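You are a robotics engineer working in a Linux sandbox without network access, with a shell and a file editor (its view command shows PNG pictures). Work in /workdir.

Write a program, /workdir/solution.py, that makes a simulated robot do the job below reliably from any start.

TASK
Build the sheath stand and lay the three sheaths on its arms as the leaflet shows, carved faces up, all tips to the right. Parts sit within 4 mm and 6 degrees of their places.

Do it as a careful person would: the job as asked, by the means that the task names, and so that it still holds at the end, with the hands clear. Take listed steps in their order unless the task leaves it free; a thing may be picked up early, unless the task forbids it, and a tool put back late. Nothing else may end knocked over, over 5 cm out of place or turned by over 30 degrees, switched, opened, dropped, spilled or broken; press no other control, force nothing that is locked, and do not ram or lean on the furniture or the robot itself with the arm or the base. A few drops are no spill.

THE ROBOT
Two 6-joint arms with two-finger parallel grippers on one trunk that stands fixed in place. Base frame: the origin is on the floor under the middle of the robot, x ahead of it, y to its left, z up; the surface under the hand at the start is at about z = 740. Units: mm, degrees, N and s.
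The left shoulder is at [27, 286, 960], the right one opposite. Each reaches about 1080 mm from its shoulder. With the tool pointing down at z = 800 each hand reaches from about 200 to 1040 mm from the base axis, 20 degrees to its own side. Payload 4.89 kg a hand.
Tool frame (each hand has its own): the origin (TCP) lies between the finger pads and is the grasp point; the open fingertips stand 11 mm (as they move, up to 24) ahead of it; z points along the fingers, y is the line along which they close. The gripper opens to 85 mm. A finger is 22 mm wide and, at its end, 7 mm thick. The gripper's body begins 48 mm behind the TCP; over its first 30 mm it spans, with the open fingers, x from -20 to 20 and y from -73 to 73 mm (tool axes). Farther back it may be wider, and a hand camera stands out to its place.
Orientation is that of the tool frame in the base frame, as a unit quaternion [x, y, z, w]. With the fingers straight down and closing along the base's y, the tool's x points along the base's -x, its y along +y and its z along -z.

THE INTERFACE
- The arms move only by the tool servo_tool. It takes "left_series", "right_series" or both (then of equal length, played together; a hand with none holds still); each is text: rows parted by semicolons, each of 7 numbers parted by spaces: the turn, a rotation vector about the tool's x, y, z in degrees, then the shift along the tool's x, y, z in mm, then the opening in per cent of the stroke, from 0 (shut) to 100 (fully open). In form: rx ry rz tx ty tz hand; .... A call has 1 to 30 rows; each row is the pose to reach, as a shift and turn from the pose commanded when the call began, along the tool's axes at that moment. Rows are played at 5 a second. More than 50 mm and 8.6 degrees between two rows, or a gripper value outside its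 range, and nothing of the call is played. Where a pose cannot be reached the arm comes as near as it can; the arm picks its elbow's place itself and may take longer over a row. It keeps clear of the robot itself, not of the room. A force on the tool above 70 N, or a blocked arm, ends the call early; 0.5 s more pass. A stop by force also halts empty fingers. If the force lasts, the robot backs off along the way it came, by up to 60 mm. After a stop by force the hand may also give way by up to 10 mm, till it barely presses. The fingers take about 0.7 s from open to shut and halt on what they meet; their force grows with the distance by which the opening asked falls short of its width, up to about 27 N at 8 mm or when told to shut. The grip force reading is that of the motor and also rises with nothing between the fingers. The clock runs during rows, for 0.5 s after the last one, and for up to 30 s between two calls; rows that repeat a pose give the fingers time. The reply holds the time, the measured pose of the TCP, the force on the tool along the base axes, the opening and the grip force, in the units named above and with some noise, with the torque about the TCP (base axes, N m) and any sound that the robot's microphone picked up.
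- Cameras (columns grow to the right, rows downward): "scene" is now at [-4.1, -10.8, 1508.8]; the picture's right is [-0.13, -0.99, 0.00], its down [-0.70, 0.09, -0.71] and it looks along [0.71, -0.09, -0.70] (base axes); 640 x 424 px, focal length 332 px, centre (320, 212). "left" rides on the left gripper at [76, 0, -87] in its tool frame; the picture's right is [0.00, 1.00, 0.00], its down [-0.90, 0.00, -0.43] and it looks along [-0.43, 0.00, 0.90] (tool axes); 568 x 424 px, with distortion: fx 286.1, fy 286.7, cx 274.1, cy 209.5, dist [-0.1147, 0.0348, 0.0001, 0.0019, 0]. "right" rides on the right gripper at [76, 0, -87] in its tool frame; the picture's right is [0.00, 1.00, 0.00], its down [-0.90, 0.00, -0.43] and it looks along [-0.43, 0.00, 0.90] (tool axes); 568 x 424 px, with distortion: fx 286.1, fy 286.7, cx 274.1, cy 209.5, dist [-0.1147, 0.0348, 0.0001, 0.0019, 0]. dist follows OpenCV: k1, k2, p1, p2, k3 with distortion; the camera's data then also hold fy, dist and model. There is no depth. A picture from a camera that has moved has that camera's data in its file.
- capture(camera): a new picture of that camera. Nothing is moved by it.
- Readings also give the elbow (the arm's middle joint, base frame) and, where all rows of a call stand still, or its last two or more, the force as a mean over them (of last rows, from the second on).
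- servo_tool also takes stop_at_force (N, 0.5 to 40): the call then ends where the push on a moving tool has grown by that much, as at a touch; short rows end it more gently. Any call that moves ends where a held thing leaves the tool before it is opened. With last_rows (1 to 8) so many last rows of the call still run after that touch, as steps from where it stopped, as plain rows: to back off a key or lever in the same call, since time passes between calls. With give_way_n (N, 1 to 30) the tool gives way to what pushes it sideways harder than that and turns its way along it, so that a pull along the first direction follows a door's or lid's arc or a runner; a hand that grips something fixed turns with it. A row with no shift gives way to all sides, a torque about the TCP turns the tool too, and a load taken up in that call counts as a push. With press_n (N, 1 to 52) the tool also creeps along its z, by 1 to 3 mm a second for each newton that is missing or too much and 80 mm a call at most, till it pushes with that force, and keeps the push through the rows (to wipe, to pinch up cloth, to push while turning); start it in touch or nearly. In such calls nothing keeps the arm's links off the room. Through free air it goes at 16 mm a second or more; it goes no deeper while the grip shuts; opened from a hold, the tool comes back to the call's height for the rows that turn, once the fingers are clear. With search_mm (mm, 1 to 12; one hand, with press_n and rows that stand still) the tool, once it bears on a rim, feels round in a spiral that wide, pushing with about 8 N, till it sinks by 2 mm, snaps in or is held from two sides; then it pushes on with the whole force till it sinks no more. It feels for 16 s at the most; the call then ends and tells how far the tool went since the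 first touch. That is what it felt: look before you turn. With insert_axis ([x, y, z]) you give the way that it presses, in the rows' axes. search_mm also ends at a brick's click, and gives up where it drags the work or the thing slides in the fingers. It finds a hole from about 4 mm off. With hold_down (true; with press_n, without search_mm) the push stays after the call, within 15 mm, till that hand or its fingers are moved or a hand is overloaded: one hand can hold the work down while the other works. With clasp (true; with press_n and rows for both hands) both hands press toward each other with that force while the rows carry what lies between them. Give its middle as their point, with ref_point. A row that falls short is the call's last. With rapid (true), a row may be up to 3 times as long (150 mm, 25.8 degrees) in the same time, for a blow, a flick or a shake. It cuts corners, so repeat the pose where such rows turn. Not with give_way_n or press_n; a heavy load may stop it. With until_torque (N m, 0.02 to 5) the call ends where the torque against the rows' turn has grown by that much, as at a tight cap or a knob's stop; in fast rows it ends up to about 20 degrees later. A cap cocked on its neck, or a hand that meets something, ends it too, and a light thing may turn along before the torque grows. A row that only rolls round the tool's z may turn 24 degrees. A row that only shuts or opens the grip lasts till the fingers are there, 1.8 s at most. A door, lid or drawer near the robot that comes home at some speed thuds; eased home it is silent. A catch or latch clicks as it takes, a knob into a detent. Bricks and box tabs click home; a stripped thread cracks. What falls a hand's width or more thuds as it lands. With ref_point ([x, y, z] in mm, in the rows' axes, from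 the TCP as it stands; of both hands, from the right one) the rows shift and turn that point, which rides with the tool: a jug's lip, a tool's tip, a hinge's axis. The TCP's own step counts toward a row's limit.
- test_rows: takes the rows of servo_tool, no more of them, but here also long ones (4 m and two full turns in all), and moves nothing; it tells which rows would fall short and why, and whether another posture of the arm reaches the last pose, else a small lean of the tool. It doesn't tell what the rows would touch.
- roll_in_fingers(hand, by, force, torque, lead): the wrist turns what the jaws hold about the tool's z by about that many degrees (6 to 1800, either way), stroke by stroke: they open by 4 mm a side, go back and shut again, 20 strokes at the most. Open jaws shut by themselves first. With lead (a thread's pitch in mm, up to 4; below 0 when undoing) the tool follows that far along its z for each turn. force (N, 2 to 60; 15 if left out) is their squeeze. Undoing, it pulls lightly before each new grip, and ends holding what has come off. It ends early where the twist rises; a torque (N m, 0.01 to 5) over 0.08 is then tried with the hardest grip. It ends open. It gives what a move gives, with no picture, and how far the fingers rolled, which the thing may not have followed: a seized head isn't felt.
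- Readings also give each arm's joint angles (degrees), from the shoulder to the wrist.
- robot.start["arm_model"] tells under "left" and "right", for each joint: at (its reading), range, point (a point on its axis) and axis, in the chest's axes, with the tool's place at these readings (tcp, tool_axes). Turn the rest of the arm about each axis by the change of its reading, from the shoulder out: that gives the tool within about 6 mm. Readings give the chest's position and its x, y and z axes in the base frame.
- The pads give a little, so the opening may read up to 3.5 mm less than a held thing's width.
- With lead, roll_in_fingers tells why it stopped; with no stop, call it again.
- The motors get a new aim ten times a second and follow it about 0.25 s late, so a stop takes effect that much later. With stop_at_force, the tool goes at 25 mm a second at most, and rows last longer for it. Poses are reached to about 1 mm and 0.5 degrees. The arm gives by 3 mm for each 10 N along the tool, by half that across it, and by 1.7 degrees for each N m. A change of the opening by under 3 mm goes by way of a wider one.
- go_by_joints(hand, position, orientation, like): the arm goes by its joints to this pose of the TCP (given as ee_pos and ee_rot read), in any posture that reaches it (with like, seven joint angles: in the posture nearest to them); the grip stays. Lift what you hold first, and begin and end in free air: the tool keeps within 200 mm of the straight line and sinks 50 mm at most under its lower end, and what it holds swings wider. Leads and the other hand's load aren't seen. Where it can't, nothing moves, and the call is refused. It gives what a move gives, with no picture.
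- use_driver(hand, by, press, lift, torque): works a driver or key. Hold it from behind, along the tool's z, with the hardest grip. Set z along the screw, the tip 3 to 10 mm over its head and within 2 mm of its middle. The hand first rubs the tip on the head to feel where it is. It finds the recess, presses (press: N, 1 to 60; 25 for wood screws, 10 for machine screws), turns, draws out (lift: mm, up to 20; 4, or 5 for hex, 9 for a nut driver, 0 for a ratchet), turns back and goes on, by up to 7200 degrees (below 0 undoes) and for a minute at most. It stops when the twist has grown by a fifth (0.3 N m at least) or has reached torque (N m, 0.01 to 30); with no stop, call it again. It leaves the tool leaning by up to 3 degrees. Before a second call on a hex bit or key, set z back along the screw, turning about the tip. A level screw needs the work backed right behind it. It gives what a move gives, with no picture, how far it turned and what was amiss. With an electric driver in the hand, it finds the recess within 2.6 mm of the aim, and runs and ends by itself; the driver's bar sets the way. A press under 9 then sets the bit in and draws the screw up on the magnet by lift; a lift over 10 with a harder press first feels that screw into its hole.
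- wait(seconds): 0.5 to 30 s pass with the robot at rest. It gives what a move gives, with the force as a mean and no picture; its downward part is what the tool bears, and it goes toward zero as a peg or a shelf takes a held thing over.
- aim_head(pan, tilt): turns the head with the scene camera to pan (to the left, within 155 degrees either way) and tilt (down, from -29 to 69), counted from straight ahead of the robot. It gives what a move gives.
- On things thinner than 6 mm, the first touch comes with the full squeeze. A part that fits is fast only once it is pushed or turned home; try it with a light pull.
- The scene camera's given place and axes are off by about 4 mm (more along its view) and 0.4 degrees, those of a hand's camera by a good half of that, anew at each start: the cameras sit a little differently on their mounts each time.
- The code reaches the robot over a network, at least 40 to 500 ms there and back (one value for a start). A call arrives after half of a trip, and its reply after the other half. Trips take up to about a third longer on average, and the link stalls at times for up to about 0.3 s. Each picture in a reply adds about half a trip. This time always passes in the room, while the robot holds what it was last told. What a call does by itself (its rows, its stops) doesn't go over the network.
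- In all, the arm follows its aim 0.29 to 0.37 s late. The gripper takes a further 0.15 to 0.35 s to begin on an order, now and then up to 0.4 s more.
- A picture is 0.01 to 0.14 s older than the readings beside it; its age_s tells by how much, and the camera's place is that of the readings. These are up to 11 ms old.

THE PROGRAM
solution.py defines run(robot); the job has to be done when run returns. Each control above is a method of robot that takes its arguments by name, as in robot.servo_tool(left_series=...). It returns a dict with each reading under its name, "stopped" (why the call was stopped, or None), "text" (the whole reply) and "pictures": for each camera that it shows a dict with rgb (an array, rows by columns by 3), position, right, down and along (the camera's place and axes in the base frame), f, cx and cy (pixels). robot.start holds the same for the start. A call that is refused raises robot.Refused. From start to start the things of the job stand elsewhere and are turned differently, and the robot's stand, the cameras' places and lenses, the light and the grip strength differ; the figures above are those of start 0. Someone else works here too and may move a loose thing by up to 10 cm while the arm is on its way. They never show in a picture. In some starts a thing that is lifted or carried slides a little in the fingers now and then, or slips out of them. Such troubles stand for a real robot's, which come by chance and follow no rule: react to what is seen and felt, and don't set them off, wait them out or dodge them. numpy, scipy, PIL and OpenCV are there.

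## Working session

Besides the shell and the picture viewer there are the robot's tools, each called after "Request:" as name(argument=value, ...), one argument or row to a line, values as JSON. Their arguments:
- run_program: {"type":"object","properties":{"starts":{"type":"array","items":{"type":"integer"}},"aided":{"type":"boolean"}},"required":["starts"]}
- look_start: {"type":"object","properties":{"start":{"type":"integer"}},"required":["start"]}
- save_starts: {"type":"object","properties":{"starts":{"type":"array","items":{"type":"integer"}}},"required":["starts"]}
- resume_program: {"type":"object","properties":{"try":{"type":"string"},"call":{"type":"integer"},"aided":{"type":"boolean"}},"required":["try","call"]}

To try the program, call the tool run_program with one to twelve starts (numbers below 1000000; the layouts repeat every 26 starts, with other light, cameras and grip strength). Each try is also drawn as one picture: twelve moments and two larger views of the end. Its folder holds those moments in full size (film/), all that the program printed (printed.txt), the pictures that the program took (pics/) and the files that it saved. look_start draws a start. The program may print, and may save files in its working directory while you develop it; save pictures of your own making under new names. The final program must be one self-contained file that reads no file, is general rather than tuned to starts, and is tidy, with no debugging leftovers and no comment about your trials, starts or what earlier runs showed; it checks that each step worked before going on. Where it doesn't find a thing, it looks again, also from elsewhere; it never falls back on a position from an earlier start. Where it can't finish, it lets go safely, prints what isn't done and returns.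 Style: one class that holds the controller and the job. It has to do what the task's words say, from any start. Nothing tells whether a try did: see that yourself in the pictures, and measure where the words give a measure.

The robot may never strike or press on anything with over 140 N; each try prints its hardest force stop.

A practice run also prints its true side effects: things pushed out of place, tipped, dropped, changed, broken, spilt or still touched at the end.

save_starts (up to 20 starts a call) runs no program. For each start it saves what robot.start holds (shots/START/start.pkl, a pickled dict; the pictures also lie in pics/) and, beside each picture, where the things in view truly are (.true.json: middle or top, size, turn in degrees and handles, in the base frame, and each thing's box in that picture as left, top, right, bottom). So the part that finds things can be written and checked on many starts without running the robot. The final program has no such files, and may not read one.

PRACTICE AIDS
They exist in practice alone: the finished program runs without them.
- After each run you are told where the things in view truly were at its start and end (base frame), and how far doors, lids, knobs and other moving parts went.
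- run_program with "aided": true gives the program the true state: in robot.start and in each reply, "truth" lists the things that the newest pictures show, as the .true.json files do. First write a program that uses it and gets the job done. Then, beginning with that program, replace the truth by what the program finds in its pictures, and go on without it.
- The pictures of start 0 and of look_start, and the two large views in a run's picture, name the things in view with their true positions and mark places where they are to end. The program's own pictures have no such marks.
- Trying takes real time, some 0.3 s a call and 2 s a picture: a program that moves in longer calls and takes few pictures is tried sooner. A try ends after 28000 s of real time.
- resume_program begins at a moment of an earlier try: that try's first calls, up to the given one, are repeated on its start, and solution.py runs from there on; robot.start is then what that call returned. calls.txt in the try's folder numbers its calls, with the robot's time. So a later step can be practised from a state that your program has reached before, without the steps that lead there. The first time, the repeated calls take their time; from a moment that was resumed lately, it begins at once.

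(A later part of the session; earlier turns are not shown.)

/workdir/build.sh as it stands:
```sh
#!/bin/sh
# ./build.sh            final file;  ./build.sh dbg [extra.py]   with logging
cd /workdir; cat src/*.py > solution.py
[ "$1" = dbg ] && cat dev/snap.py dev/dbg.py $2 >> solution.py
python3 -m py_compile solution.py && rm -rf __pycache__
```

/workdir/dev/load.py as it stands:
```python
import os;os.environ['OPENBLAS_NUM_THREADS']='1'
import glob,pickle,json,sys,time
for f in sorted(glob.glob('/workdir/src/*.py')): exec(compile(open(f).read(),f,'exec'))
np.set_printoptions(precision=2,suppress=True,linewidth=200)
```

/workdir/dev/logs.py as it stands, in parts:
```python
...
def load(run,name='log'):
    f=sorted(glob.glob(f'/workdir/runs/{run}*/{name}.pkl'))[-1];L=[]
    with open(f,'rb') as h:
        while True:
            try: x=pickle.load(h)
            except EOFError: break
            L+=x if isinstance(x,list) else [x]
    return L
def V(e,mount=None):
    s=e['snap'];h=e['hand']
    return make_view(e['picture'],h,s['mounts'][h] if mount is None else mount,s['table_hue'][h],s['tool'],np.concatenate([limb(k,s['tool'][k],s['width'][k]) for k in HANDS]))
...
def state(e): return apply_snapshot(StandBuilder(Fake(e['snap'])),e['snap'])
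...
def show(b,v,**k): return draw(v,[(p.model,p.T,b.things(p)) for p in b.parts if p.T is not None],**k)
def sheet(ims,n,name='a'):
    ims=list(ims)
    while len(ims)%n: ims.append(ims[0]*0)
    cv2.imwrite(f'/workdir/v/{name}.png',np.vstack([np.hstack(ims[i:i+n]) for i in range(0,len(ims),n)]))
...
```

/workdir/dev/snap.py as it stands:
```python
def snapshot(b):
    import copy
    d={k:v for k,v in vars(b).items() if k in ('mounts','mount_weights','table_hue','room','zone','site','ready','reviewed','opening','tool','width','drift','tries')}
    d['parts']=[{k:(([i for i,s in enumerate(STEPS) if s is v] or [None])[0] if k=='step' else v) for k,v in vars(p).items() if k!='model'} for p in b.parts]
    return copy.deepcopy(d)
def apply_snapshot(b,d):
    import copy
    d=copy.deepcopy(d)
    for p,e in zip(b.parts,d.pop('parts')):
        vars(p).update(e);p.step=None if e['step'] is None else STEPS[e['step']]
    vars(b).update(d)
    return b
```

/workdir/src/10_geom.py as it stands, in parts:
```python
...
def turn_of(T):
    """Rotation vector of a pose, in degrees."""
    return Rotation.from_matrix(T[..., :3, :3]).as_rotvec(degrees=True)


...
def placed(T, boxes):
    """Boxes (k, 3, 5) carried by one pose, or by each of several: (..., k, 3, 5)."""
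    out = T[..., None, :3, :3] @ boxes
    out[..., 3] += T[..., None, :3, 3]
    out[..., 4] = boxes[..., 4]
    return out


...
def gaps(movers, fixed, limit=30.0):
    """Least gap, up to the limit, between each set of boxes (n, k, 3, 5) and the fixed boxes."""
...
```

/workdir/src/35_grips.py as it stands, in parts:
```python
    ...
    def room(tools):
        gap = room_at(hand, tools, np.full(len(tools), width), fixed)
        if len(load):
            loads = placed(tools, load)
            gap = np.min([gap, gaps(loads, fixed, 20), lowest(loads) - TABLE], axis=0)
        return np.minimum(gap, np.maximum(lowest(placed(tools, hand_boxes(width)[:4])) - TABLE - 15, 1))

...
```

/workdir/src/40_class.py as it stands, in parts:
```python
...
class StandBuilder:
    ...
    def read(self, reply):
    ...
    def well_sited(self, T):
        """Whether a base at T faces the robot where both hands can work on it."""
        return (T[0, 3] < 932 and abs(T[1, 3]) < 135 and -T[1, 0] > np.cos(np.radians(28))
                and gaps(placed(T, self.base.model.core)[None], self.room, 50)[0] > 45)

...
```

```bash
cd /workdir; head -c 24000 runs/015_start2/printed.txt | cut -c1-210
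```

```text
survey [29s c16 v8 cpu37] missing [] mounts [-1.55  1.58  1.49  0.02 -0.08 -0.32] [ 0.64 -0.34  0.7   0.18 -0.06 -0.02] leaflet [1113.18  -22.48  875.88]
SET DOWN arm [29s c16 v8 cpu42]
  close left arm [63s c18 v9 cpu43] grip [ 0.    0.   14.55] [ 0. -0. -1.] [-1.  0.  0.] 0.85/0.2 0.00/0.0 0.84/0.7 0.00/0.0 0.65/0.2 0.75/1.0 0.74/1.0 0.00/0.0 0.74/1.0 0.82/0.9 0.00/0.0 0.69/0.2 0.00/0.0 0.79
        truth-mine [-1.05 -0.49 -0.5 ] tilt 0
     width 10.0 want 10 F [0.1, -0.5, -0.1]
     hold 0.72 moved [-0.   -0.78  1.22] [-2.21 -0.    0.09]
     push 11.0 went 8.7  F [0.4, 0.2, 4.3]
   down at [654.47  90.3  751.5 ] [  0.    -0.   -90.48] 0.65/0.0 0.94/0.4 0.69/0.5 0.00/0.0 0.63/1.0 0.49/0.0 0.70/1.0 0.00/0.0 0.74/0.6 0.78/0.8 0.00/0.0 0.00/0.0 0.00/0.0 0.66/0.0 0.00/0.0
        truth-mine [ 0.53 -0.3  -0.5 ] tilt 0
SET DOWN base [83s c29 v11 cpu45]
  close right base [88s c31 v12 cpu46] grip [105.2   24.38  19.94] [ 0.    0.34 -0.94] [-1.  0.  0.] 0.86/0.7 0.00/0.0 0.00/0.0 0.00/0.0 0.00/0.0 0.00/0.0 0.00/0.0 0.00/0.0 0.00/0.0 0.00/0.0 0.00/0.0 0.00/0.0 0
        truth-mine [-0.46 -0.37  0.  ] tilt 0
     width 39.6 want 39.6 F [0.7, -0.2, -0.2]
     hold 0.33 moved [ 0.01  3.31 -8.9 ] [ 9.99 -0.01 -0.01]
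     push 11.0 went 10.4  F [1.4, -0.7, -2.1]
   down at [877.94 -30.95 754.  ] [ -0.    -0.   -90.01] 0.85/0.7 0.00/0.0 0.00/0.0 0.00/0.0 0.00/0.0 0.00/0.0 0.00/0.0 0.00/0.0 0.00/0.0 0.00/0.0 0.00/0.0 0.00/0.0 0.52/0.3 0.68/0.5 0.62/0.4
        truth-mine [-0.94 -0.05  0.  ] tilt 0
MOUNT upright [-75.  28. 107.] [110s c42 v14 cpu48]
  close left upright [118s c45 v15 cpu49] grip [-14.41   0.     8.32] [ 0.87  0.   -0.5 ] [0. 1. 0.] 0.79/0.0 0.85/0.7 0.87/0.8 0.00/0.0 0.73/1.0 0.79/0.8 0.76/1.0 0.00/0.0 0.55/0.1 0.00/0.0 0.00/0.0 0.00/0.0 0
        truth-mine [-0.27  0.27 -0.  ] tilt 90
     width 53.9 want 54 F [0.2, -0.6, 1.3]
     hold 0.74 moved [ 0.9  -0.1   0.43] [ 0.09 -0.18  0.19]
   align [139s c54 v17 cpu51] 0.81/0.5 0.83/0.6 part [ 0.11  0.6  35.62] [ 0.4  -0.1   0.27]
        truth-mine [-0.11  0.4  -0.62] tilt 1
     push 23.8 went 23.0  F [0.4, -0.6, 0.9]
     hold 0.77 moved [0.12 0.09 0.52] [ 0.13 -0.37  0.09]
   align [150s c60 v19 cpu52] 0.80/0.6 0.84/0.6 part [-0.47 -0.13  0.62] [-0.04 -0.14 -0.18]
        truth-mine [-0.22  0.72 -0.62] tilt 0
   inspect [155s c64 v21 cpu52] 0.83/0.7
      upright True [-0.03 -0.38  0.01] [-0.05 -0.08  0.13]
        truth-mine [-0.1  -0.11  0.  ] tilt 0 true off seat [0. 0. 0.] dyaw 0.0
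MOUNT upright [ 75.  28. 107.] [155s c64 v21 cpu52]
  close left upright [163s c66 v22 cpu55] grip [ 11.61   0.   -15.  ] [-1.  0. -0.] [ 0. -1.  0.] 0.00/0.0 0.83/1.0 0.84/0.4 0.00/0.0 0.00/0.0 0.00/0.0 0.00/0.0 0.00/0.0 0.00/0.0 0.00/0.0 0.00/0.0 0.00/0.0 0.00
        truth-mine [0.44 0.04 0.  ] tilt 90
     width 54.1 want 54 F [0.6, 1.2, 0.2]
     hold 0.69 moved [-1.03 -0.13 -0.3 ] [-0.04 -0.07  0.02]
  close right upright [187s c75 v24 cpu55] grip [  0.   -11.58  49.21] [ 0.    0.94 -0.34] [-1.  0.  0.] 0.69/0.8
        truth-mine [-0.43  0.82  0.1 ] tilt 101
     width 20.1 want 20 F [-0.9, 1.4, 0.6]
     hold 0.83 moved [-0.08 -0.05  0.02] [-0.12 -0.07 -0.05]
   align [211s c84 v26 cpu58] 0.84/0.6 0.85/0.7 part [ 1.08 -0.88 35.47] [ 0.14 -0.13 -0.55]
        truth-mine [ 0.92 -0.39  0.5 ] tilt 0
     push 23.6 went 23.2  F [-0.1, -0.7, -0.2]
     hold 0.81 moved [ 0.2  -0.25  0.11] [-0.01 -0.05  0.19]
   align [223s c91 v28 cpu58] 0.83/0.6 0.88/0.5 part [-0.77 -0.11  0.05] [ 0.01 -0.3   0.24]
        truth-mine [ 0.09  0.01 -0.08] tilt 0
   inspect [229s c95 v30 cpu59] 0.75/0.7 0.78/0.8
      upright True [-0.25 -0.22 -0.05] [-0.1   0.    0.03]
        truth-mine [1.08 0.43 0.02] tilt 0 true off seat [-1.  1.  0.] dyaw 0.0
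MOUNT rail [  0.   42.1 195.6] [229s c95 v30 cpu59]
  close left rail [238s c97 v31 cpu64] grip [17.57  0.   14.58] [-0.17  0.   -0.98] [0. 1. 0.] 0.00/0.0 0.91/0.9 0.00/0.0 0.00/0.0 0.00/0.0 0.00/0.0 0.00/0.0 0.00/0.0 0.00/0.0 0.00/0.0 0.00/0.0 0.00/0.0 0.00/0.
        truth-mine [ 0.82 -0.62  0.  ] tilt 0
     width 12.2 want 12 F [0.7, 0.1, -0.7]
     hold 0.78 moved [ 0.02  0.21 -0.98] [-0.15 -0.05 -0.26]
  close right rail [263s c106 v33 cpu65] grip [-32.08  11.79   0.  ] [ 0.17 -0.98  0.  ] [ 0.  0. -1.] 0.78/0.9
        truth-mine [-0.16  0.7   0.77] tilt 21
     width 26.1 want 26 F [-0.4, 0.2, 1.3]
     hold 0.61 moved [ 0.43  0.81 -0.17] [-0.07 -0.19  1.37]
   align [286s c115 v35 cpu69] 0.71/0.6 0.61/0.9 0.69/0.5 part [-1.23 -0.97 40.67] [   0.11    0.15 -179.02]
        truth-mine [0.66 0.67 0.75] tilt 0
     push 29.5 went 6.5 STOP F [-1.1, 0.1, 1.6]
     push 30.3 went 16.5 STOP F [-0.7, -0.3, 0.7]
     hold 0.74 moved [ 0.34 -1.03 -0.17] [-0.08  0.01 -0.71]
   align [306s c127 v37 cpu70] 0.77/0.6 0.63/0.9 0.70/0.5 part [-0.1   2.49 29.29] [ -0.12  -0.63 178.89]
        truth-mine [0.11 0.9  0.11] tilt 0
     push 30.3 went 16.9 STOP F [1.1, 0.2, 1.8]
     push 29.2 went 2.7 STOP F [-0.2, -0.4, 0.4]
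     hold 0.77 moved [ 0.16  0.23 -0.16] [-0.08 -0.03 -0.06]
   align [329s c141 v39 cpu71] 0.77/0.6 0.63/0.9 0.71/0.5 part [ 0.83 -0.67 29.46] [  0.07  -0.36 179.82]
        truth-mine [-0.62  0.64  0.93] tilt 0
     push 30.4 went 20.1 STOP F [0.6, -0.6, 1.0]
     push 30.2 went 16.9 STOP F [1.0, 0.0, 0.7]
     hold 0.76 moved [-0.13 -0.18  0.15] [-0.01  0.08 -0.09]
   align [350s c152 v41 cpu71] 0.78/0.6 0.63/0.9 0.68/0.5 part [-0.8  -0.71 29.75] [ -0.14   0.   179.99]
        truth-mine [-0.62  0.14  0.65] tilt 1
     push 29.3 went 7.1 STOP F [0.3, -0.9, 1.7]
     push 30.8 went 3.9 STOP F [-0.6, -0.3, 1.3]
     hold 0.77 moved [ 0.    0.36 -0.05] [-0.05  0.02 -0.  ]
   align [366s c162 v43 cpu72] 0.77/0.6 0.63/0.9 0.68/0.5 part [-0.89 -0.14 30.26] [   0.04    0.6  -179.97]
        truth-mine [-0.1   0.03  0.12] tilt 1
     push 29.5 went 16.2 STOP F [0.6, 0.2, -0.2]
     push 28.9 went 15.9 STOP F [0.7, 0.1, 0.9]
     hold 0.75 moved [ 0.22 -0.07 -0.01] [-0.04  0.18  0.1 ]
   align [384s c171 v45 cpu73] 0.75/0.6 0.63/0.9 0.69/0.5 part [ 0.68  0.85 29.3 ] [   0.47    0.66 -179.91]
        truth-mine [-0.15  0.66  0.09] tilt 1
     push 29.8 went 3.7 STOP F [0.3, 0.8, 0.3]
     push 28.5 went 2.2 STOP F [0.4, -0.6, 1.6]
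     hold 0.76 moved [-0.4  -0.25  0.08] [-0.03  0.03 -0.11]
   align [400s c182 v47 cpu74] 0.77/0.6 0.62/0.9 0.71/0.5 part [ 1.92  0.03 29.74] [   0.02   -0.18 -180.  ]
        truth-mine [-0.42  1.05  0.66] tilt 1
     push 29.6 went 16.0 STOP F [0.6, -0.3, -0.3]
     push 30.0 went 16.7 STOP F [0.4, -0.3, 0.5]
     hold 0.76 moved [ 0.13  0.07 -0.08] [-0.05 -0.04 -0.01]
   align [421s c193 v49 cpu75] 0.75/0.6 0.63/0.9 0.72/0.5 part [-0.47 -1.43 29.49] [   0.08   -0.12 -179.99]
        truth-mine [0.07 0.63 0.91] tilt 1
     push 30.0 went 16.8 STOP F [0.3, 0.7, 0.5]
     push 30.2 went 3.6 STOP F [0.5, -0.6, 1.0]
!!! [437s c200 v49 cpu75] the rail does not go in ['advance', 'mount', 'mount', 'insert'] 0.75/0.6 0.63/0.9 0.72/0.5
Trouble: the rail does not go in
MOUNT rail [  0.   42.1 195.6] [442s c202 v49 cpu75]
     hold 0.73 moved [0.24 0.51 0.01] [-0.08  0.01  0.23]
   align [451s c206 v51 cpu78] 0.74/0.6 0.64/0.9 0.72/0.4 part [-0.31  0.25 41.58] [  -0.36    0.17 -179.85]
        truth-mine [-0.36  0.81  0.82] tilt 1
     hold 0.81 moved [-0.2   0.1  -0.02] [-0.03  0.   -0.03]
   align [464s c213 v53 cpu79] 0.81/0.4 0.65/0.8 0.68/0.4 part [ 0.49  0.1  -0.09] [   0.07    0.37 -179.92]
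        truth-mine [-0.27  0.61  0.48] tilt 1
   inspect [469s c217 v55 cpu79] 0.67/0.8 0.72/0.7 0.80/0.6
      rail True [-0.49  0.16  0.11 -0.49  0.26  0.02] [-1.47  0.02  0.14]
        truth-mine [-0.01  0.47  0.35] tilt 0 true off seat [ 0.  -0.1  0.4] dyaw 180.0
MOUNT arm [-75.  -21.3  65.6] [469s c217 v55 cpu79]
  close left arm [474s c219 v56 cpu81] grip [  0.   -28.16  16.83] [ 0.    0.34 -0.94] [-1.  0.  0.] 0.89/0.5 0.81/0.6 0.67/1.0 0.75/0.9 0.00/0.0 0.76/1.0 0.82/0.6 0.00/0.0 0.00/0.0 0.55/0.1 0.60/0.1 0.59/0.2
        truth-mine [ 1.56 -0.5  -0.5 ] tilt 0
     width 9.9 want 10 F [0.5, -0.3, 1.0]
     hold 0.71 moved [-0.07  1.77 -0.18] [-0.02  0.    0.04]
   align [491s c227 v58 cpu84] 0.72/0.8 0.83/0.8 part [  0.35 -34.43  -0.18] [ 0.27 -0.11  0.33]
        truth-mine [ 0.2  -0.48  0.57] tilt 0
     push 24.4 went 24.0  F [-0.2, -0.7, -0.7]
     hold 0.73 moved [ 0.12 -0.    0.04] [-0.32 -0.01 -0.  ]
   align [501s c232 v60 cpu84] 0.79/0.5 0.79/0.7 part [-1.4  -0.18 -0.04] [ 0.39 -0.28 -0.37]
        truth-mine [ 0.11 -0.25  0.91] tilt 0
   inspect [506s c236 v62 cpu85] 0.82/0.7 0.77/0.7 0.82/0.8
      arm True [-0.24 -0.02 -0.11] [ 1.92 -0.27  0.04]
        truth-mine [-0.1   0.07 -0.04] tilt 2 true off seat [ 0.   0.3 -1.6] dyaw 0.0
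MOUNT arm [ 75.  -21.3  65.6] [506s c236 v62 cpu85]
  close right arm [514s c238 v63 cpu86] grip [  0.   -28.17  16.83] [ 0.    0.34 -0.94] [-1.  0.  0.] 0.81/0.3 0.00/0.0 0.78/0.4 0.65/1.0 0.79/1.0 0.67/1.0 0.00/0.0 0.00/0.0 0.47/0.3 0.80/0.7 0.60/0.6
        truth-mine [-0.47  0.23 -0.5 ] tilt 0
     width 10.2 want 10 F [0.1, -0.3, -0.7]
     hold 0.66 moved [ 0.02 -1.27  0.64] [ 0.03 -0.    0.  ]
   align [529s c246 v65 cpu89] 0.66/0.8 0.70/0.5 part [  0.57 -37.58   1.46] [ 0.28 -0.12  0.18]
        truth-mine [ 0.34  0.42 -0.21] tilt 1
     push 24.6 went 4.8 STOP F [-0.7, -0.5, 0.7]
     push 25.1 went 24.4  F [-1.4, -0.3, -1.0]
     hold 0.71 moved [ 0.07  0.5  -0.36] [-0.02  0.    0.04]
   align [546s c256 v67 cpu90] 0.71/0.6 0.76/0.3 part [0.34 2.02 0.04] [ 0.1   0.08 -0.68]
        truth-mine [-0.13 -0.15 -0.71] tilt 1
   inspect [552s c260 v69 cpu91] 0.75/0.4 0.81/0.5 0.72/0.8
      arm True [0.07 1.27 0.61] [ 2.1  -0.55 -0.16]
        truth-mine [-0.07 -0.01 -0.66] tilt 2 true off seat [ 0.   1.3 -1.6] dyaw 0.0
MOUNT arm [-75.  -21.3 120.6] [552s c260 v69 cpu91]
  close left arm [560s c263 v70 cpu92] grip [  0.   -18.16  16.83] [ 0.    0.34 -0.94] [-1.  0.  0.] 0.85/0.4 0.75/1.0 0.79/1.0 0.75/0.7 0.75/1.0 0.00/0.0 0.00/0.0 0.00/0.0 0.62/0.1 0.00/0.0
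        truth-mine [ 0.71 -0.5  -0.5 ] tilt 0
     width 10.0 want 10 F [0.3, -0.1, 0.0]
     hold 0.65 moved [-0.05  0.74 -0.84] [ 0.12 -0.01 -0.04]
   align [577s c271 v72 cpu95] 0.65/0.8 0.84/0.6 part [ -0.69 -34.44  -0.14] [-0.   -0.19 -0.24]
        truth-mine [-1.28 -0.28  0.66] tilt 0
     push 24.7 went 25.1  F [0.2, 0.0, -0.5]
     hold 0.69 moved [-0.    0.18  0.2 ] [-0.07  0.    0.03]
   align [589s c278 v74 cpu95] 0.68/0.5 0.74/0.4 part [-0.27  1.63 -0.3 ] [-0.    0.18 -0.44]
        truth-mine [-1.13 -0.22  0.7 ] tilt 0
   inspect [594s c282 v76 cpu96] 0.81/0.6 0.76/0.6 0.76/0.8
      arm True [-0.    1.25 -0.05] [ 1.81 -0.06  0.42]
        truth-mine [-0.5   0.49 -0.18] tilt 2 true off seat [ 0.   0.3 -1.6] dyaw 0.0
MOUNT arm [ 75.  -21.3 120.6] [594s c282 v76 cpu96]
  close right arm [602s c284 v77 cpu98] grip [  0.   -18.16  16.83] [ 0.    0.34 -0.94] [-1.  0.  0.] 0.84/0.3 0.76/1.0 0.70/1.0 0.77/0.6 0.00/0.0 0.00/0.0 0.43/0.1 0.63/0.3 0.52/0.2
        truth-mine [ 0.93  0.41 -0.5 ] tilt 0
     width 10.1 want 10 F [0.2, 0.5, -0.1]
     hold 0.64 moved [ 0.01 -0.    1.08] [-0.25 -0.02 -0.07]
   align [619s c292 v79 cpu101] 0.65/0.7 0.76/0.5 part [  0.36 -35.76   0.68] [-0.13 -0.14  0.02]
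        truth-mine [ 0.45  0.55 -0.36] tilt 1
     push 24.2 went 23.9  F [-0.5, 0.6, -0.7]
     hold 0.68 moved [-0.06  0.29 -0.42] [-0.2  -0.01  0.  ]
   align [627s c296 v81 cpu101] 0.69/0.5 0.82/0.3 part [-0.29  0.45  0.12] [-0.35 -0.09 -0.01]
        truth-mine [-0.23  0.25 -0.04] tilt 1
   inspect [632s c300 v83 cpu102] 0.76/0.5 0.84/0.6 0.67/0.8
      arm True [ 1.13  0.62 -0.93] [ 0.55 -1.94 -0.77]
        truth-mine [ 0.22  0.69 -0.27] tilt 2 true off seat [ 0.   0.3 -1.6] dyaw 1.0
MOUNT arm [-75.  -21.3 175.6] [632s c300 v83 cpu102]
  close left arm [637s c302 v84 cpu103] grip [  0.   -13.82  16.08] [ 0.    0.17 -0.98] [-1.  0.  0.] 0.83/0.2 0.75/1.0 0.00/0.0 0.00/0.0 0.00/0.0 0.00/0.0 0.00/0.0 0.00/0.0
        truth-mine [ 0.94  0.02 -0.5 ] tilt 0
     width 10.1 want 10 F [-1.6, 0.0, 0.4]
     hold 0.70 moved [ 0.03  1.   -0.54] [0.19 0.   0.03]
   align [658s c311 v86 cpu106] 0.70/0.7 0.80/0.5 part [ -0.   -34.42  -1.02] [0.2  0.18 0.1 ]
        truth-mine [-0.19 -0.58  0.58] tilt 1
     push 24.6 went 24.1  F [0.4, 0.1, 0.6]
     hold 0.69 moved [-0.06  0.57  0.27] [ 0.38 -0.   -0.04]
   align [666s c315 v88 cpu106] 0.69/0.5 0.73/0.5 part [ 0.26  0.97 -0.21] [ 0.29 -0.48  0.22]
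        truth-mine [-0.69  0.26  0.62] tilt 1
   inspect [671s c319 v90 cpu107] 0.79/0.6 0.72/0.6 0.75/0.8
      arm True [-0.59  0.53 -0.51] [ 1.71 -0.32  1.41]
        truth-mine [ 0.11 -0.5   0.25] tilt 2 true off seat [ 1.   0.3 -1.6] dyaw 1.0
MOUNT arm [ 75.  -21.3 175.6] [671s c319 v90 cpu107]
  close right arm [679s c321 v91 cpu107] grip [  0.   -13.82  16.09] [ 0.    0.17 -0.98] [-1.  0.  0.] 0.76/0.2 0.66/1.0 0.00/0.0 0.00/0.0 0.00/0.0 0.67/0.7 0.24/0.1
        truth-mine [-1.08  0.82 -0.5 ] tilt 0
     width 9.7 want 10 F [0.1, -0.1, 0.1]
     hold 0.63 moved [ 0.06  1.81 -0.02] [ 0.28 -0.01  0.01]
   align [698s c329 v93 cpu110] 0.65/0.8 0.70/0.5 part [ -0.3  -32.96  -0.17] [ 0.34  0.01 -0.08]
        truth-mine [-0.34 -0.25  0.48] tilt 0
     push 24.2 went 7.4 STOP F [0.2, -0.4, 0.3]
     push 24.7 went 25.2  F [-0.4, 0.1, -1.0]
     hold 0.66 moved [0.01 0.37 0.49] [0.5  0.   0.01]
   align [711s c336 v95 cpu111] 0.66/0.5 0.80/0.4 part [-0.18  1.38  0.31] [ 0.75  0.05 -0.14]
        truth-mine [-0.27  0.26 -0.18] tilt 0
   inspect [716s c340 v97 cpu111] 0.77/0.6 0.71/0.6 0.68/0.8
      arm True [-0.77  1.42  1.08] [ 2.45 -0.76  0.98]
        truth-mine [-0.12 -0.12  0.14] tilt 2 true off seat [ 0.   0.3 -0.6] dyaw 1.0
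MOUNT finial [-75.   16.  223.1] [716s c340 v97 cpu111]
  close left finial [722s c342 v98 cpu112] grip [ 3.89  6.74 13.48] [-0.25 -0.43 -0.87] [ 0.87 -0.5   0.  ] 0.92/0.4 0.80/0.5 0.64/1.0 0.00/0.0 0.00/0.0 0.00/0.0
        truth-mine [ 0.15 -0.02  0.5 ] tilt 0
     width 21.6 want 22 F [-0.3, 0.9, 1.5]
     hold 0.45 moved [-0.33 -0.56  0.87] [ 0.22 -0.12  0.  ]
   align [741s c350 v100 cpu116] 0.45/0.7 0.81/0.6 part [-1.29 -0.63 28.18] [  0.1    0.44 179.97]
        truth-mine [-0.59  0.02 -1.26] tilt 0
     push 15.4 went 13.7 STOP F [-0.4, 0.8, 0.3]
     hold 0.51 moved [-0.16 -0.26  0.07] [ 0.25 -0.14 -0.  ]
!!! [748s c354 v102 cpu118] the upright is not seen where it should be ['advance', 'mount', 'mount', 'insert', 'align', 'align'] 0.50/0.7 0.31/0.5
Trouble: the upright is not seen where it should be
MOUNT finial [-75.   16.  223.1] [757s c356 v102 cpu118]
!!! [757s c356 v102 cpu119] no way to hand the finial over ['advance', 'mount', 'mount', 'fetch', 'hand_over'] 0.50/0.7 0.31/0.5
Trouble: no way to hand the finial over
SET DOWN finial [760s c357 v102 cpu119]
     hold 0.57 moved [2.11 3.68 1.07] [-0.02  0.01 -0.  ]
     push 11.0 went 8.3  F [-1.3, -0.5, 5.3]
   down at [856.59 263.96 754.5 ] [ 0.    0.   93.34] 0.86/0.4 0.00/0.0 0.63/1.0 0.01/0.0 0.19/0.0 0.17/0.0
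        truth-mine [0.41 0.04 0.5 ] tilt 0
MOUNT finial [-75.   16.  223.1] [794s c376 v110 cpu123]
  close left finial [800s c378 v111 cpu124] grip [ 3.89  6.74 13.48] [-0.25 -0.43 -0.87] [ 0.87 -0.5   0.  ] 0.86/0.4 0.52/0.3 0.67/1.0 0.00/0.0 0.00/0.0 0.00/0.0
        truth-mine [0.04 0.07 0.5 ] tilt 0
     width 21.5 want 22 F [-0.1, -1.2, 0.2]
     hold 0.50 moved [1.81 3.12 2.36] [ 6.86 -3.97 -0.  ]
   align [819s c387 v113 cpu128] 0.49/0.7 0.83/0.6 part [-1.5  -3.36 28.55] [  5.67  10.48 179.36]
        truth-mine [ 3.61 -1.86 -2.6 ] tilt 0
     push 15.1 went 0.2 STOP F [0.1, 0.5, -0.5]
     push 15.1 went 0.2 STOP F [0.3, 0.1, 1.6]
     hold 0.48 moved [-2.58 -4.42 -2.36] [-6.81  3.95  0.  ]
   align [836s c399 v115 cpu130] 0.51/0.7 0.82/0.5 part [ 3.4   4.76 12.95] [   6.25   10.66 -179.52]
        truth-mine [-0.48  0.92  0.98] tilt 8
     push 15.2 went 14.6  F [-0.5, -0.9, 0.3]
     hold 0.48 moved [-0.5  -0.83  1.02] [-7.19  4.14 -0.  ]
   align [849s c406 v117 cpu132] 0.46/0.6 0.83/0.5 part [0.25 1.22 1.06] [ -6.73 -11.52 179.34]
        truth-mine [-1.23  0.62 -0.1 ] tilt 0
   inspect [855s c410 v119 cpu132] 0.81/0.5 0.74/0.6 0.61/1.0
      finial True [ 0.98 -0.05  0.49] [-0.26 -1.33 -0.02]
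        truth-mine [0.33 0.91 0.46] tilt 0 true off seat [-1.   0.   0.9] dyaw 98.0
MOUNT finial [ 75.   16.  223.1] [855s c410 v119 cpu132]
  close left finial [860s c412 v120 cpu133] grip [-5.3  -9.18 12.63] [ 0.32  0.56 -0.77] [-0.87  0.5   0.  ] 0.80/0.1 0.72/1.0 0.00/0.0 0.00/0.0 0.00/0.0
        truth-mine [ 0.22 -0.23  0.5 ] tilt 0
     width 21.4 want 22 F [0.3, 0.2, -0.3]
     hold 0.50 moved [ 0.5   0.85 -0.36] [-0.27  0.16  0.  ]
   align [884s c421 v122 cpu138] 0.49/0.6 0.72/0.6 part [-1.22  0.09 28.31] [-0.4  -0.01  0.52]
        truth-mine [-0.6  -0.    0.59] tilt 0
     push 15.3 went 14.7  F [0.0, -0.4, 0.7]
     hold 0.49 moved [-0.01 -0.06  1.09] [ 0.12 -0.06  0.  ]
   align [893s c426 v124 cpu139] 0.50/0.6 0.73/0.5 part [-0.61  0.03  1.11] [ 0.46 -0.08  0.09]
        truth-mine [-0.82  0.35 -0.24] tilt 1
   inspect [899s c430 v126 cpu140] 0.79/0.5 0.76/0.5 0.65/1.0
      finial True [-0.57 -0.32  0.4 ] [-0.51  0.27 -0.05]
        truth-mine [-0.51  0.67  0.5 ] tilt 0 true off seat [-1.   0.   0.9] dyaw 251.0
MOUNT dark sheath [  0.  -26.   75.6] [899s c430 v126 cpu140]
  close right dark sheath [906s c432 v127 cpu143] grip [-24.82   0.    15.97] [ 0.17  0.   -0.98] [0. 1. 0.] 0.00/0.0 0.59/0.9 0.59/0.1 0.60/0.6
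        truth-mine [-0.51  0.47 -0.  ] tilt 0
     width 37.6 want 36.9 F [-1.5, -1.1, 1.2]
     hold 0.55 moved [ 0.77  0.11 -0.52] [-0.03  0.03 -0.48]
  close left dark sheath [932s c441 v129 cpu146] grip [ 40.   -12.36   0.  ] [0. 1. 0.] [0. 0. 1.] 0.22/0.5 0.19/0.6 0.19/0.6 0.19/0.6 0.43/0.7 0.19/0.7 0.19/0.7 0.36/0.7 0.21/0.7 0.22/0.5 0.21/0.6 0.21/0.6 0.2
        truth-mine [0.6  0.74 0.78] tilt 38
     width 20.2 want 19.0 F [0.5, 0.1, -0.7]
     hold 0.65 moved [-0.63  0.49 -0.06] [-0.02 -0.18  0.36]
   align [960s c451 v131 cpu151] 0.66/0.8 0.72/0.5 0.73/0.4 part [ -0.9  -69.06  26.65] [-17.8   -0.02  -0.16]
        truth-mine [ 0.24  0.55 -0.22] tilt 18
     push 4.5 went 2.9 STOP F [0.3, -1.2, 0.6]
     hold 0.56 moved [-0.04 -0.03  0.  ] [-0.    0.03 -0.3 ]
   align [970s c458 v133 cpu154] 0.56/0.5 0.76/0.4 0.72/0.3 part [-0.08  2.46  3.92] [-17.98   0.27  -0.35]
        truth-mine [-0.28  0.02  0.6 ] tilt 18
   inspect [978s c462 v135 cpu154] 0.74/0.4 0.74/0.4 0.44/0.7
      dark sheath True [-0.09 -1.57 -1.13 -0.09 -1.13 -0.89] [-1.01 -0.07  0.5 ]
        truth-mine [-2.67 -0.3  -0.51] tilt 2 true off seat [ 1.  -3.  -1.6] dyaw -1.0
MOUNT red sheath [  0.  -26.  130.6] [978s c462 v135 cpu154]
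  close right red sheath [991s c464 v136 cpu163] grip [-24.82   0.    15.98] [ 0.17  0.   -0.98] [ 0. -1.  0.] 0.84/0.2 0.72/0.9 0.61/0.4
        truth-mine [ 0.05 -0.55  0.01] tilt 0
     width 37.6 want 37.0 F [0.1, 0.3, 0.1]
     hold 0.63 moved [ 0.22  0.09 -0.52] [-0.01  0.13 -0.03]
  close left red sheath [1016s c473 v138 cpu164] grip [ 30.   -12.36   0.  ] [0. 1. 0.] [0. 0. 1.] 0.63/0.7
        truth-mine [-0.56 -0.22 -0.06] tilt 38
     width 20.1 want 19.0 F [-0.5, 0.2, -0.1]
     hold 0.74 moved [ 0.86  0.09 -0.05] [ 0.04 -0.05  0.05]
   align [1039s c482 v140 cpu169] 0.73/0.5 0.67/0.4 0.73/0.4 part [  0.8  -69.64  26.32] [-17.95  -0.01   0.35]
        truth-mine [-0.13  0.26  0.25] tilt 18
     push 5.2 went 2.3 STOP F [0.8, -0.1, -1.2]
     hold 0.68 moved [-0.44  0.19  0.01] [-0.    0.07 -0.16]
   align [1053s c492 v142 cpu169] 0.69/0.7 0.73/0.2 0.79/0.3 part [-1.19  3.74  4.41] [-17.67  -0.06  -0.28]
        truth-mine [0.14 0.5  0.07] tilt 18
   inspect [1058s c496 v144 cpu169] 0.78/0.3 0.75/0.4 0.43/0.8
      red sheath True [-1.3  -0.52 -1.21 -1.3  -1.04 -0.94] [ 0.72 -0.08 -0.1 ]
        truth-mine [-1.81  0.33  0.66] tilt 2 true off seat [-1.  -2.  -0.6] dyaw -1.0
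MOUNT pale sheath [  0.  -26.  185.6] [1058s c496 v144 cpu169]
  close right pale sheath [1066s c498 v145 cpu171] grip [-22.     0.    14.41] [ 0.  0. -1.] [ 0. -1.  0.] 0.86/0.3 0.70/0.8
        truth-mine [-0.76 -0.17 -0.  ] tilt 0
     width 38.5 want 37.1 F [0.5, 0.4, 1.7]
     hold 0.51 moved [ 0.48  0.11 -0.08] [-0.02 -0.06  0.13]
  close left pale sheath [1091s c507 v147 cpu175] grip [ 32.15 -12.18   0.  ] [-0.17  0.98  0.  ] [0. 0. 1.] 0.28/0.6 0.25/0.7 0.23/0.6 0.23/0.6 0.41/0.7 0.25/0.6 0.30/0.6 0.36/0.7 0.26/0.7 0.26/0.7 0.21/0.7 0.
        truth-mine [-0.15 -0.12 -0.73] tilt 32
     width 20.1 want 19.0 F [-1.1, -0.8, -0.3]
     hold 0.49 moved [ 0.74 -0.62 -0.02] [ 0.02 -0.01  0.35]
   align [1119s c518 v149 cpu182] 0.49/0.5 0.66/0.3 0.77/0.4 part [  0.93 -70.65  27.17] [-17.82   0.06   0.35]
        truth-mine [ 0.15 -0.34  0.35] tilt 18
     push 4.8 went 2.2 STOP F [0.5, -1.9, 0.2]
     hold 0.56 moved [-0.23  0.6  -0.06] [ 0.03 -0.12 -0.27]
   align [1133s c526 v151 cpu185] 0.56/0.8 0.75/0.2 0.81/0.2 part [0.24 3.41 4.51] [-17.9    0.14  -0.22]
        truth-mine [-0.69 -0.36 -0.01] tilt 18
   inspect [1141s c530 v153 cpu185] 0.70/0.2 0.71/0.3 0.47/1.0
      pale sheath True [ 0.55 -0.1  -1.23  0.54 -1.77 -1.07] [ 0.78 -0.04 -0.55]
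        truth-mine [-3.41 -0.19 -0.29] tilt 2 true off seat [ 1.  -4.  -1.6] dyaw -2.0
   inspect [1162s c536 v155 cpu192] 0.70/0.1 0.67/0.3 0.74/0.6 0.61/0.4 0.62/0.4 0.58/0.4 0.73/0.4 0.52/0.4 0.55/0.5 0.63/1.0 0.60/0.8 0.35/0.8 0.67/0.9 0.59/0.9
      rail True [-0.75  1.    0.38 -0.76  0.19 -0.62] [-2.31  0.37 -0.44]
        truth-mine [0.14 0.81 0.53] tilt 0 true off seat [ 0.  -0.1  0.4] dyaw 180.0
      arm True [-0.79 -0.53  0.88] [ 3.04 -0.5   0.52]
        truth-mine [-0.62 -0.22 -0.1 ] tilt 3 true off seat [ 0.  -0.7 -1.6] dyaw 0.0
      arm True [-0.53  1.22  0.59] [ 2.62  0.16 -0.17]
        truth-mine [-0.9  -0.28 -0.2 ] tilt 2 true off seat [ 0.   0.3 -1.6] dyaw 0.0
      arm True [-0.33  0.32  0.21] [2.02 0.06 0.4 ]
        truth-mine [-0.47  0.17 -0.2 ] tilt 2 true off seat [ 0.   0.3 -1.6] dyaw 0.0
      arm True [-0.42  1.47  0.69] [2.58 0.09 0.71]
        truth-mine [-0.15  0.45 -0.32] tilt 2 true off seat [ 0.   1.3 -1.6] dyaw 1.0
      arm True [-0.43  0.44 -1.53] [ 0.16 -0.31  0.9 ]
        truth-mine [-0.69  0.39  0.15] tilt 2 true off seat [ 0.   0.3 -1.6] dyaw 1.0
      arm True [-0.98  1.31 -0.63] [1.24 0.72 0.97]
        truth-mine [-0.07  0.13 -0.  ] tilt 2 true off seat [ 0.   1.3 -1.6] dyaw 1.0
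      finial True [ 0.73 -0.03  0.52] [-0.04 -0.79 -0.14]
        truth-mine [-0.52  0.66  0.44] tilt 0 true off seat [-1.   0.   0.9] dyaw 98.0
      finial True [-0.61  0.12  0.16] [0.67 0.66 0.03]
        truth-mine [-0.1   0.95  0.73] tilt 0 true off seat [-1.   0.   0.9] dyaw 251.0
      dark sheath True [ 0.27 -0.79 -1.33  0.24  1.74 -0.13] [ 2.37 -0.42  0.79]
        truth-mine [-3.91  0.   -0.81] tilt 3 true off seat [ 1.  -3.  -1.6] dyaw -1.0
      red sheath False [-0.93 -1.2  -1.63 -0.95 -3.92 -1.33] [-1.16 -0.08 -1.21]
        truth-mine [ 0.15  0.78 -0.07] tilt 2 true off seat [-1.  -2.  -1.6] dyaw -1.0
      pale sheath False [ 0.37 -1.22 -1.33  0.35 -3.56 -1.3 ] [ 0.26  0.01 -1.04]
        truth-mine [-1.97  0.05 -0.23] tilt 2 true off seat [ 1.  -4.  -1.6] dyaw -2.0
MOUNT red sheath [  0.  -26.  130.6] [1162s c536 v155 cpu192]
!!! [1162s c536 v155 cpu192] no way to take the red sheath again ['advance', 'mount', 'mount', 'regrip'] 0.70/0.1 0.67/0.3 0.74/0.6 0.61/0.4 0.62/0.4 0.58/0.4 0.73/0.4 0.52/0.4 0.55/0.5 0.63/1.0 0.60/0.8 0.35/0
Trouble: no way to take the red sheath again
MOUNT red sheath [  0.  -26.  130.6] [1173s c540 v155 cpu192]
!!! [1173s c540 v155 cpu192] no way to take the red sheath again ['advance', 'mount', 'mount', 'regrip'] 0.70/0.1 0.67/0.3 0.74/0.6 0.61/0.4 0.62/0.4 0.58/0.4 0.73/0.4 0.52/0.4 0.55/0.5 0.63/1.0 0.60/0.8 0.35/0
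Trouble: no way to take the red sheath again
M
```

View /workdir/runs/015_start2/film.png

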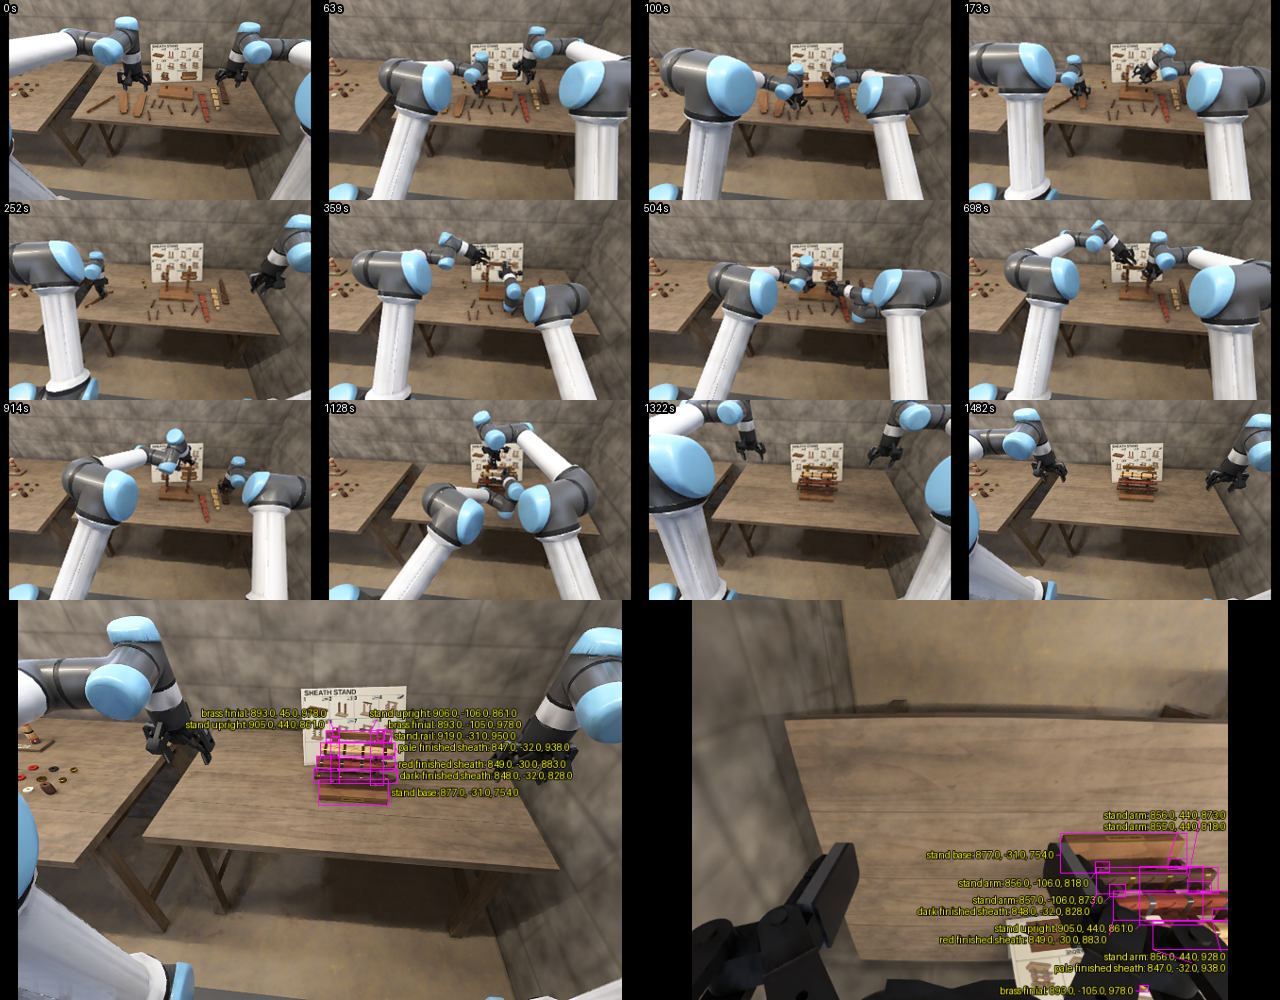

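```bash
cd /workdir && cat /tmp/m0.txt
cat > dev/t.py <<'EOF'
exec(open('/workdir/dev/logs.py').read())
L=load('015')
b=state(L[8]);print(b.base.T[:3,3],turn_of(b.base.T),b.well_sited(b.base.T),gaps(placed(b.base.T,b.base.model.core)[None],b.room,90),b.site[:3,3],b.room[0])
ims=[]
for i in (11,12,100,101):
    b=state(L[i]);ims.append(show(b,V(L[i]),scale=1.5))
    print([ (t['name'],t['centre'],t['yaw'],t['tilt']) for t in L[i]['truth'] if 'base' in t['name'] or 'upr' in t['name'] or 'fin' in t['name'][-6:]])
sheet(ims,2)
EOF
python3 dev/t.py
```

```text
== 0: sim 597 calls 253 pics 125 cpu 108  arm:r(down 723,-485) fin:l(down 623,265) bas:r(down 830,-60,-90) upr:l>r upr:l>r rai:l arm:r arm:r arm:r arm:r arm:l arm:r fin:l fin:l dar:r9>l-40 red:r-24>l30 pal:r-24>l30
== 1: sim 612 calls 258 pics 126 cpu 65  arm:r(down 748,-465) bas:r(down 910,-90,-80) upr:l>r upr:l>r rai:l>r arm:r arm:r arm:r arm:r arm:r arm:l>r fin:l fin:l dar:r10>l-30 red:r-32>l30 pal:r-32>l30
== 4: sim 614 calls 250 pics 123 cpu 69  fin:r(down 822,-476) upr:l>r upr:l>r rai:l>r arm:r arm:r arm:r arm:r arm:l arm:r>l fin:r fin:l dar:r2>l-40 red:r-22>l40 pal:r-22>l40
FAIL no free way for the left arm ['advance', 'mount', 'fetch', 'hand_over', 'travel']
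== 6: sim 472 calls 199 pics 104 cpu 46  arm:l(down 691,416) bas:l(down 900,105,-10) bas:l(down 920,75,-80) upr:l upr:l>r rai:l arm:l arm:l arm:l arm:l arm:l arm:r fin:l fin:l dar:r-22>l40 red:l-24
== 11: sim 518 calls 223 pics 117 cpu 68  bas:l(down 860,0,-90) upr:l upr:l>r rai:l arm:l arm:r arm:l arm:r arm:l arm:r fin:l fin:l dar:r-22>l40 red:r10>l-40 pal:r-23>l30
== 12: sim 598 calls 253 pics 126 cpu 127  arm:l(down 656,478) arm:r(down 656,-372) arm:r(down 656,-422) bas:l(down 800,30,-100) upr:l upr:l>r rai:l arm:l arm:l arm:l arm:r arm:l arm:r fin:l fin:l dar:r-24>l30 red:r10>l-40 pal:r-33>l30
== 14: sim 529 calls 220 pics 116 cpu 73  upr:l upr:l>r rai:l>r arm:l arm:r arm:l arm:r arm:r arm:r fin:l fin:l dar:r-23>l30 red:r-22>l40 pal:r-23>l30
== 15: sim 531 calls 223 pics 116 cpu 80  upr:l>r upr:l>r rai:l arm:l arm:r arm:l arm:r arm:l arm:r fin:l fin:l dar:r-23>l30 red:r-22>l40 pal:r-23>l30
== 16: sim 619 calls 256 pics 125 cpu 172  arm:l(down 699,528) arm:l(down 899,478) bas:l(down 820,90,-90) upr:l>r upr:l>r rai:l arm:l arm:l arm:l arm:r arm:l arm:r fin:l fin:l dar:r-23>l40 red:r-33>l30 pal:r-24>l30
== 17: sim 559 calls 231 pics 118 cpu 82  upr:l>r upr:l>r rai:l>r arm:r arm:r arm:r arm:r arm:r arm:r fin:l fin:r dar:r-23>l40 red:r-23>l40 pal:r-23>l40
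== 18: sim 535 calls 221 pics 117 cpu 72  bas:l(down 870,45,-90) upr:l upr:l>r rai:l arm:l arm:r arm:l arm:r arm:l arm:r fin:l fin:r dar:r-23>l30 red:r-23>l30 pal:r-23>l30
== 19: sim 513 calls 214 pics 114 cpu 53  upr:l upr:l>r rai:l arm:r arm:r arm:r arm:r arm:r arm:r fin:l fin:l dar:r-23>l40 red:r-23>l40 pal:r-22>l40
== 20: sim 546 calls 230 pics 119 cpu 68  bas:l(down 920,75,-90) upr:l upr:l>r rai:l>r arm:l arm:r arm:l arm:r arm:l arm:l fin:l fin:l dar:r-22>l40 red:r10>l-40 pal:r-22>l30
== 21: sim 542 calls 224 pics 117 cpu 90  bas:l(down 860,45,-90) upr:l upr:l>r rai:l arm:l arm:l arm:l arm:r arm:l arm:r fin:l fin:l dar:r-22>l40 red:r10>l-40 pal:r-23>l30
== 22: sim 545 calls 224 pics 117 cpu 72  bas:l(down 860,0,-90) upr:l upr:l>r rai:l arm:l arm:l arm:l arm:r arm:l arm:r fin:l fin:l dar:r9>l-40 red:r-24>l30 pal:r-23>l30
== 23: sim 535 calls 225 pics 117 cpu 72  fin:r(down 676,-258) upr:l upr:l>r rai:l arm:l arm:r arm:l arm:r arm:l arm:r fin:l fin:r dar:r-23>l30 red:r-22>l40 pal:r-23>l40
== 24: sim 501 calls 214 pics 114 cpu 83  upr:l upr:l>r rai:l arm:l arm:r arm:l arm:l arm:l arm:l fin:l fin:l dar:r-23>l40 red:r-22>l40 pal:r-22>l40
== 25: sim 541 calls 224 pics 117 cpu 91  fin:l(down 847,447) upr:l upr:l>r rai:l arm:l arm:l arm:l arm:l arm:l arm:r fin:l fin:l dar:r-22>l40 red:r-22>l40 pal:r-23>l30
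[896.64 -27.05 754.  ] [  0.    -0.   -93.39] False [40.64] [880. -30. 754.] [[   0.88   -0.17    0.45 1113.18    8.  ]
 [   0.15    0.98    0.08  -22.48  218.  ]
 [  -0.45    0.      0.89  875.88  152.5 ]]
[('stand base', [896.0, -27.0, 754.0], -93.0, 0), ('stand upright', [739.0, 219.0, 750.0], 97.0, 90), ('stand upright', [755.0, 344.0, 750.0], 100.0, 90)]
[('stand base', [886.0, -31.0, 781.0], -93.0, 12), ('stand upright', [739.0, 219.0, 750.0], 97.0, 90), ('stand upright', [755.0, 344.0, 750.0], 100.0, 90)]
[('stand base', [878.0, -31.0, 754.0], -90.0, 0), ('stand upright', [906.0, 44.0, 861.0], -90.0, 0), ('brass finial', [1004.0, 246.0, 755.0], 167.0, 0), ('stand upright', [906.0, -106.0, 861.0], -89.0, 0), ('brass finial', [894.0, 44.0, 978.0], 7.0, 1)]
[('stand base', [878.0, -31.0, 754.0], -90.0, 0), ('stand upright', [906.0, 44.0, 861.0], -90.0, 0), ('brass finial', [1004.0, 246.0, 755.0], 167.0, 0), ('stand upright', [906.0, -106.0, 861.0], -89.0, 0), ('brass finial', [894.0, 44.0, 978.0], 7.0, 1)]
```

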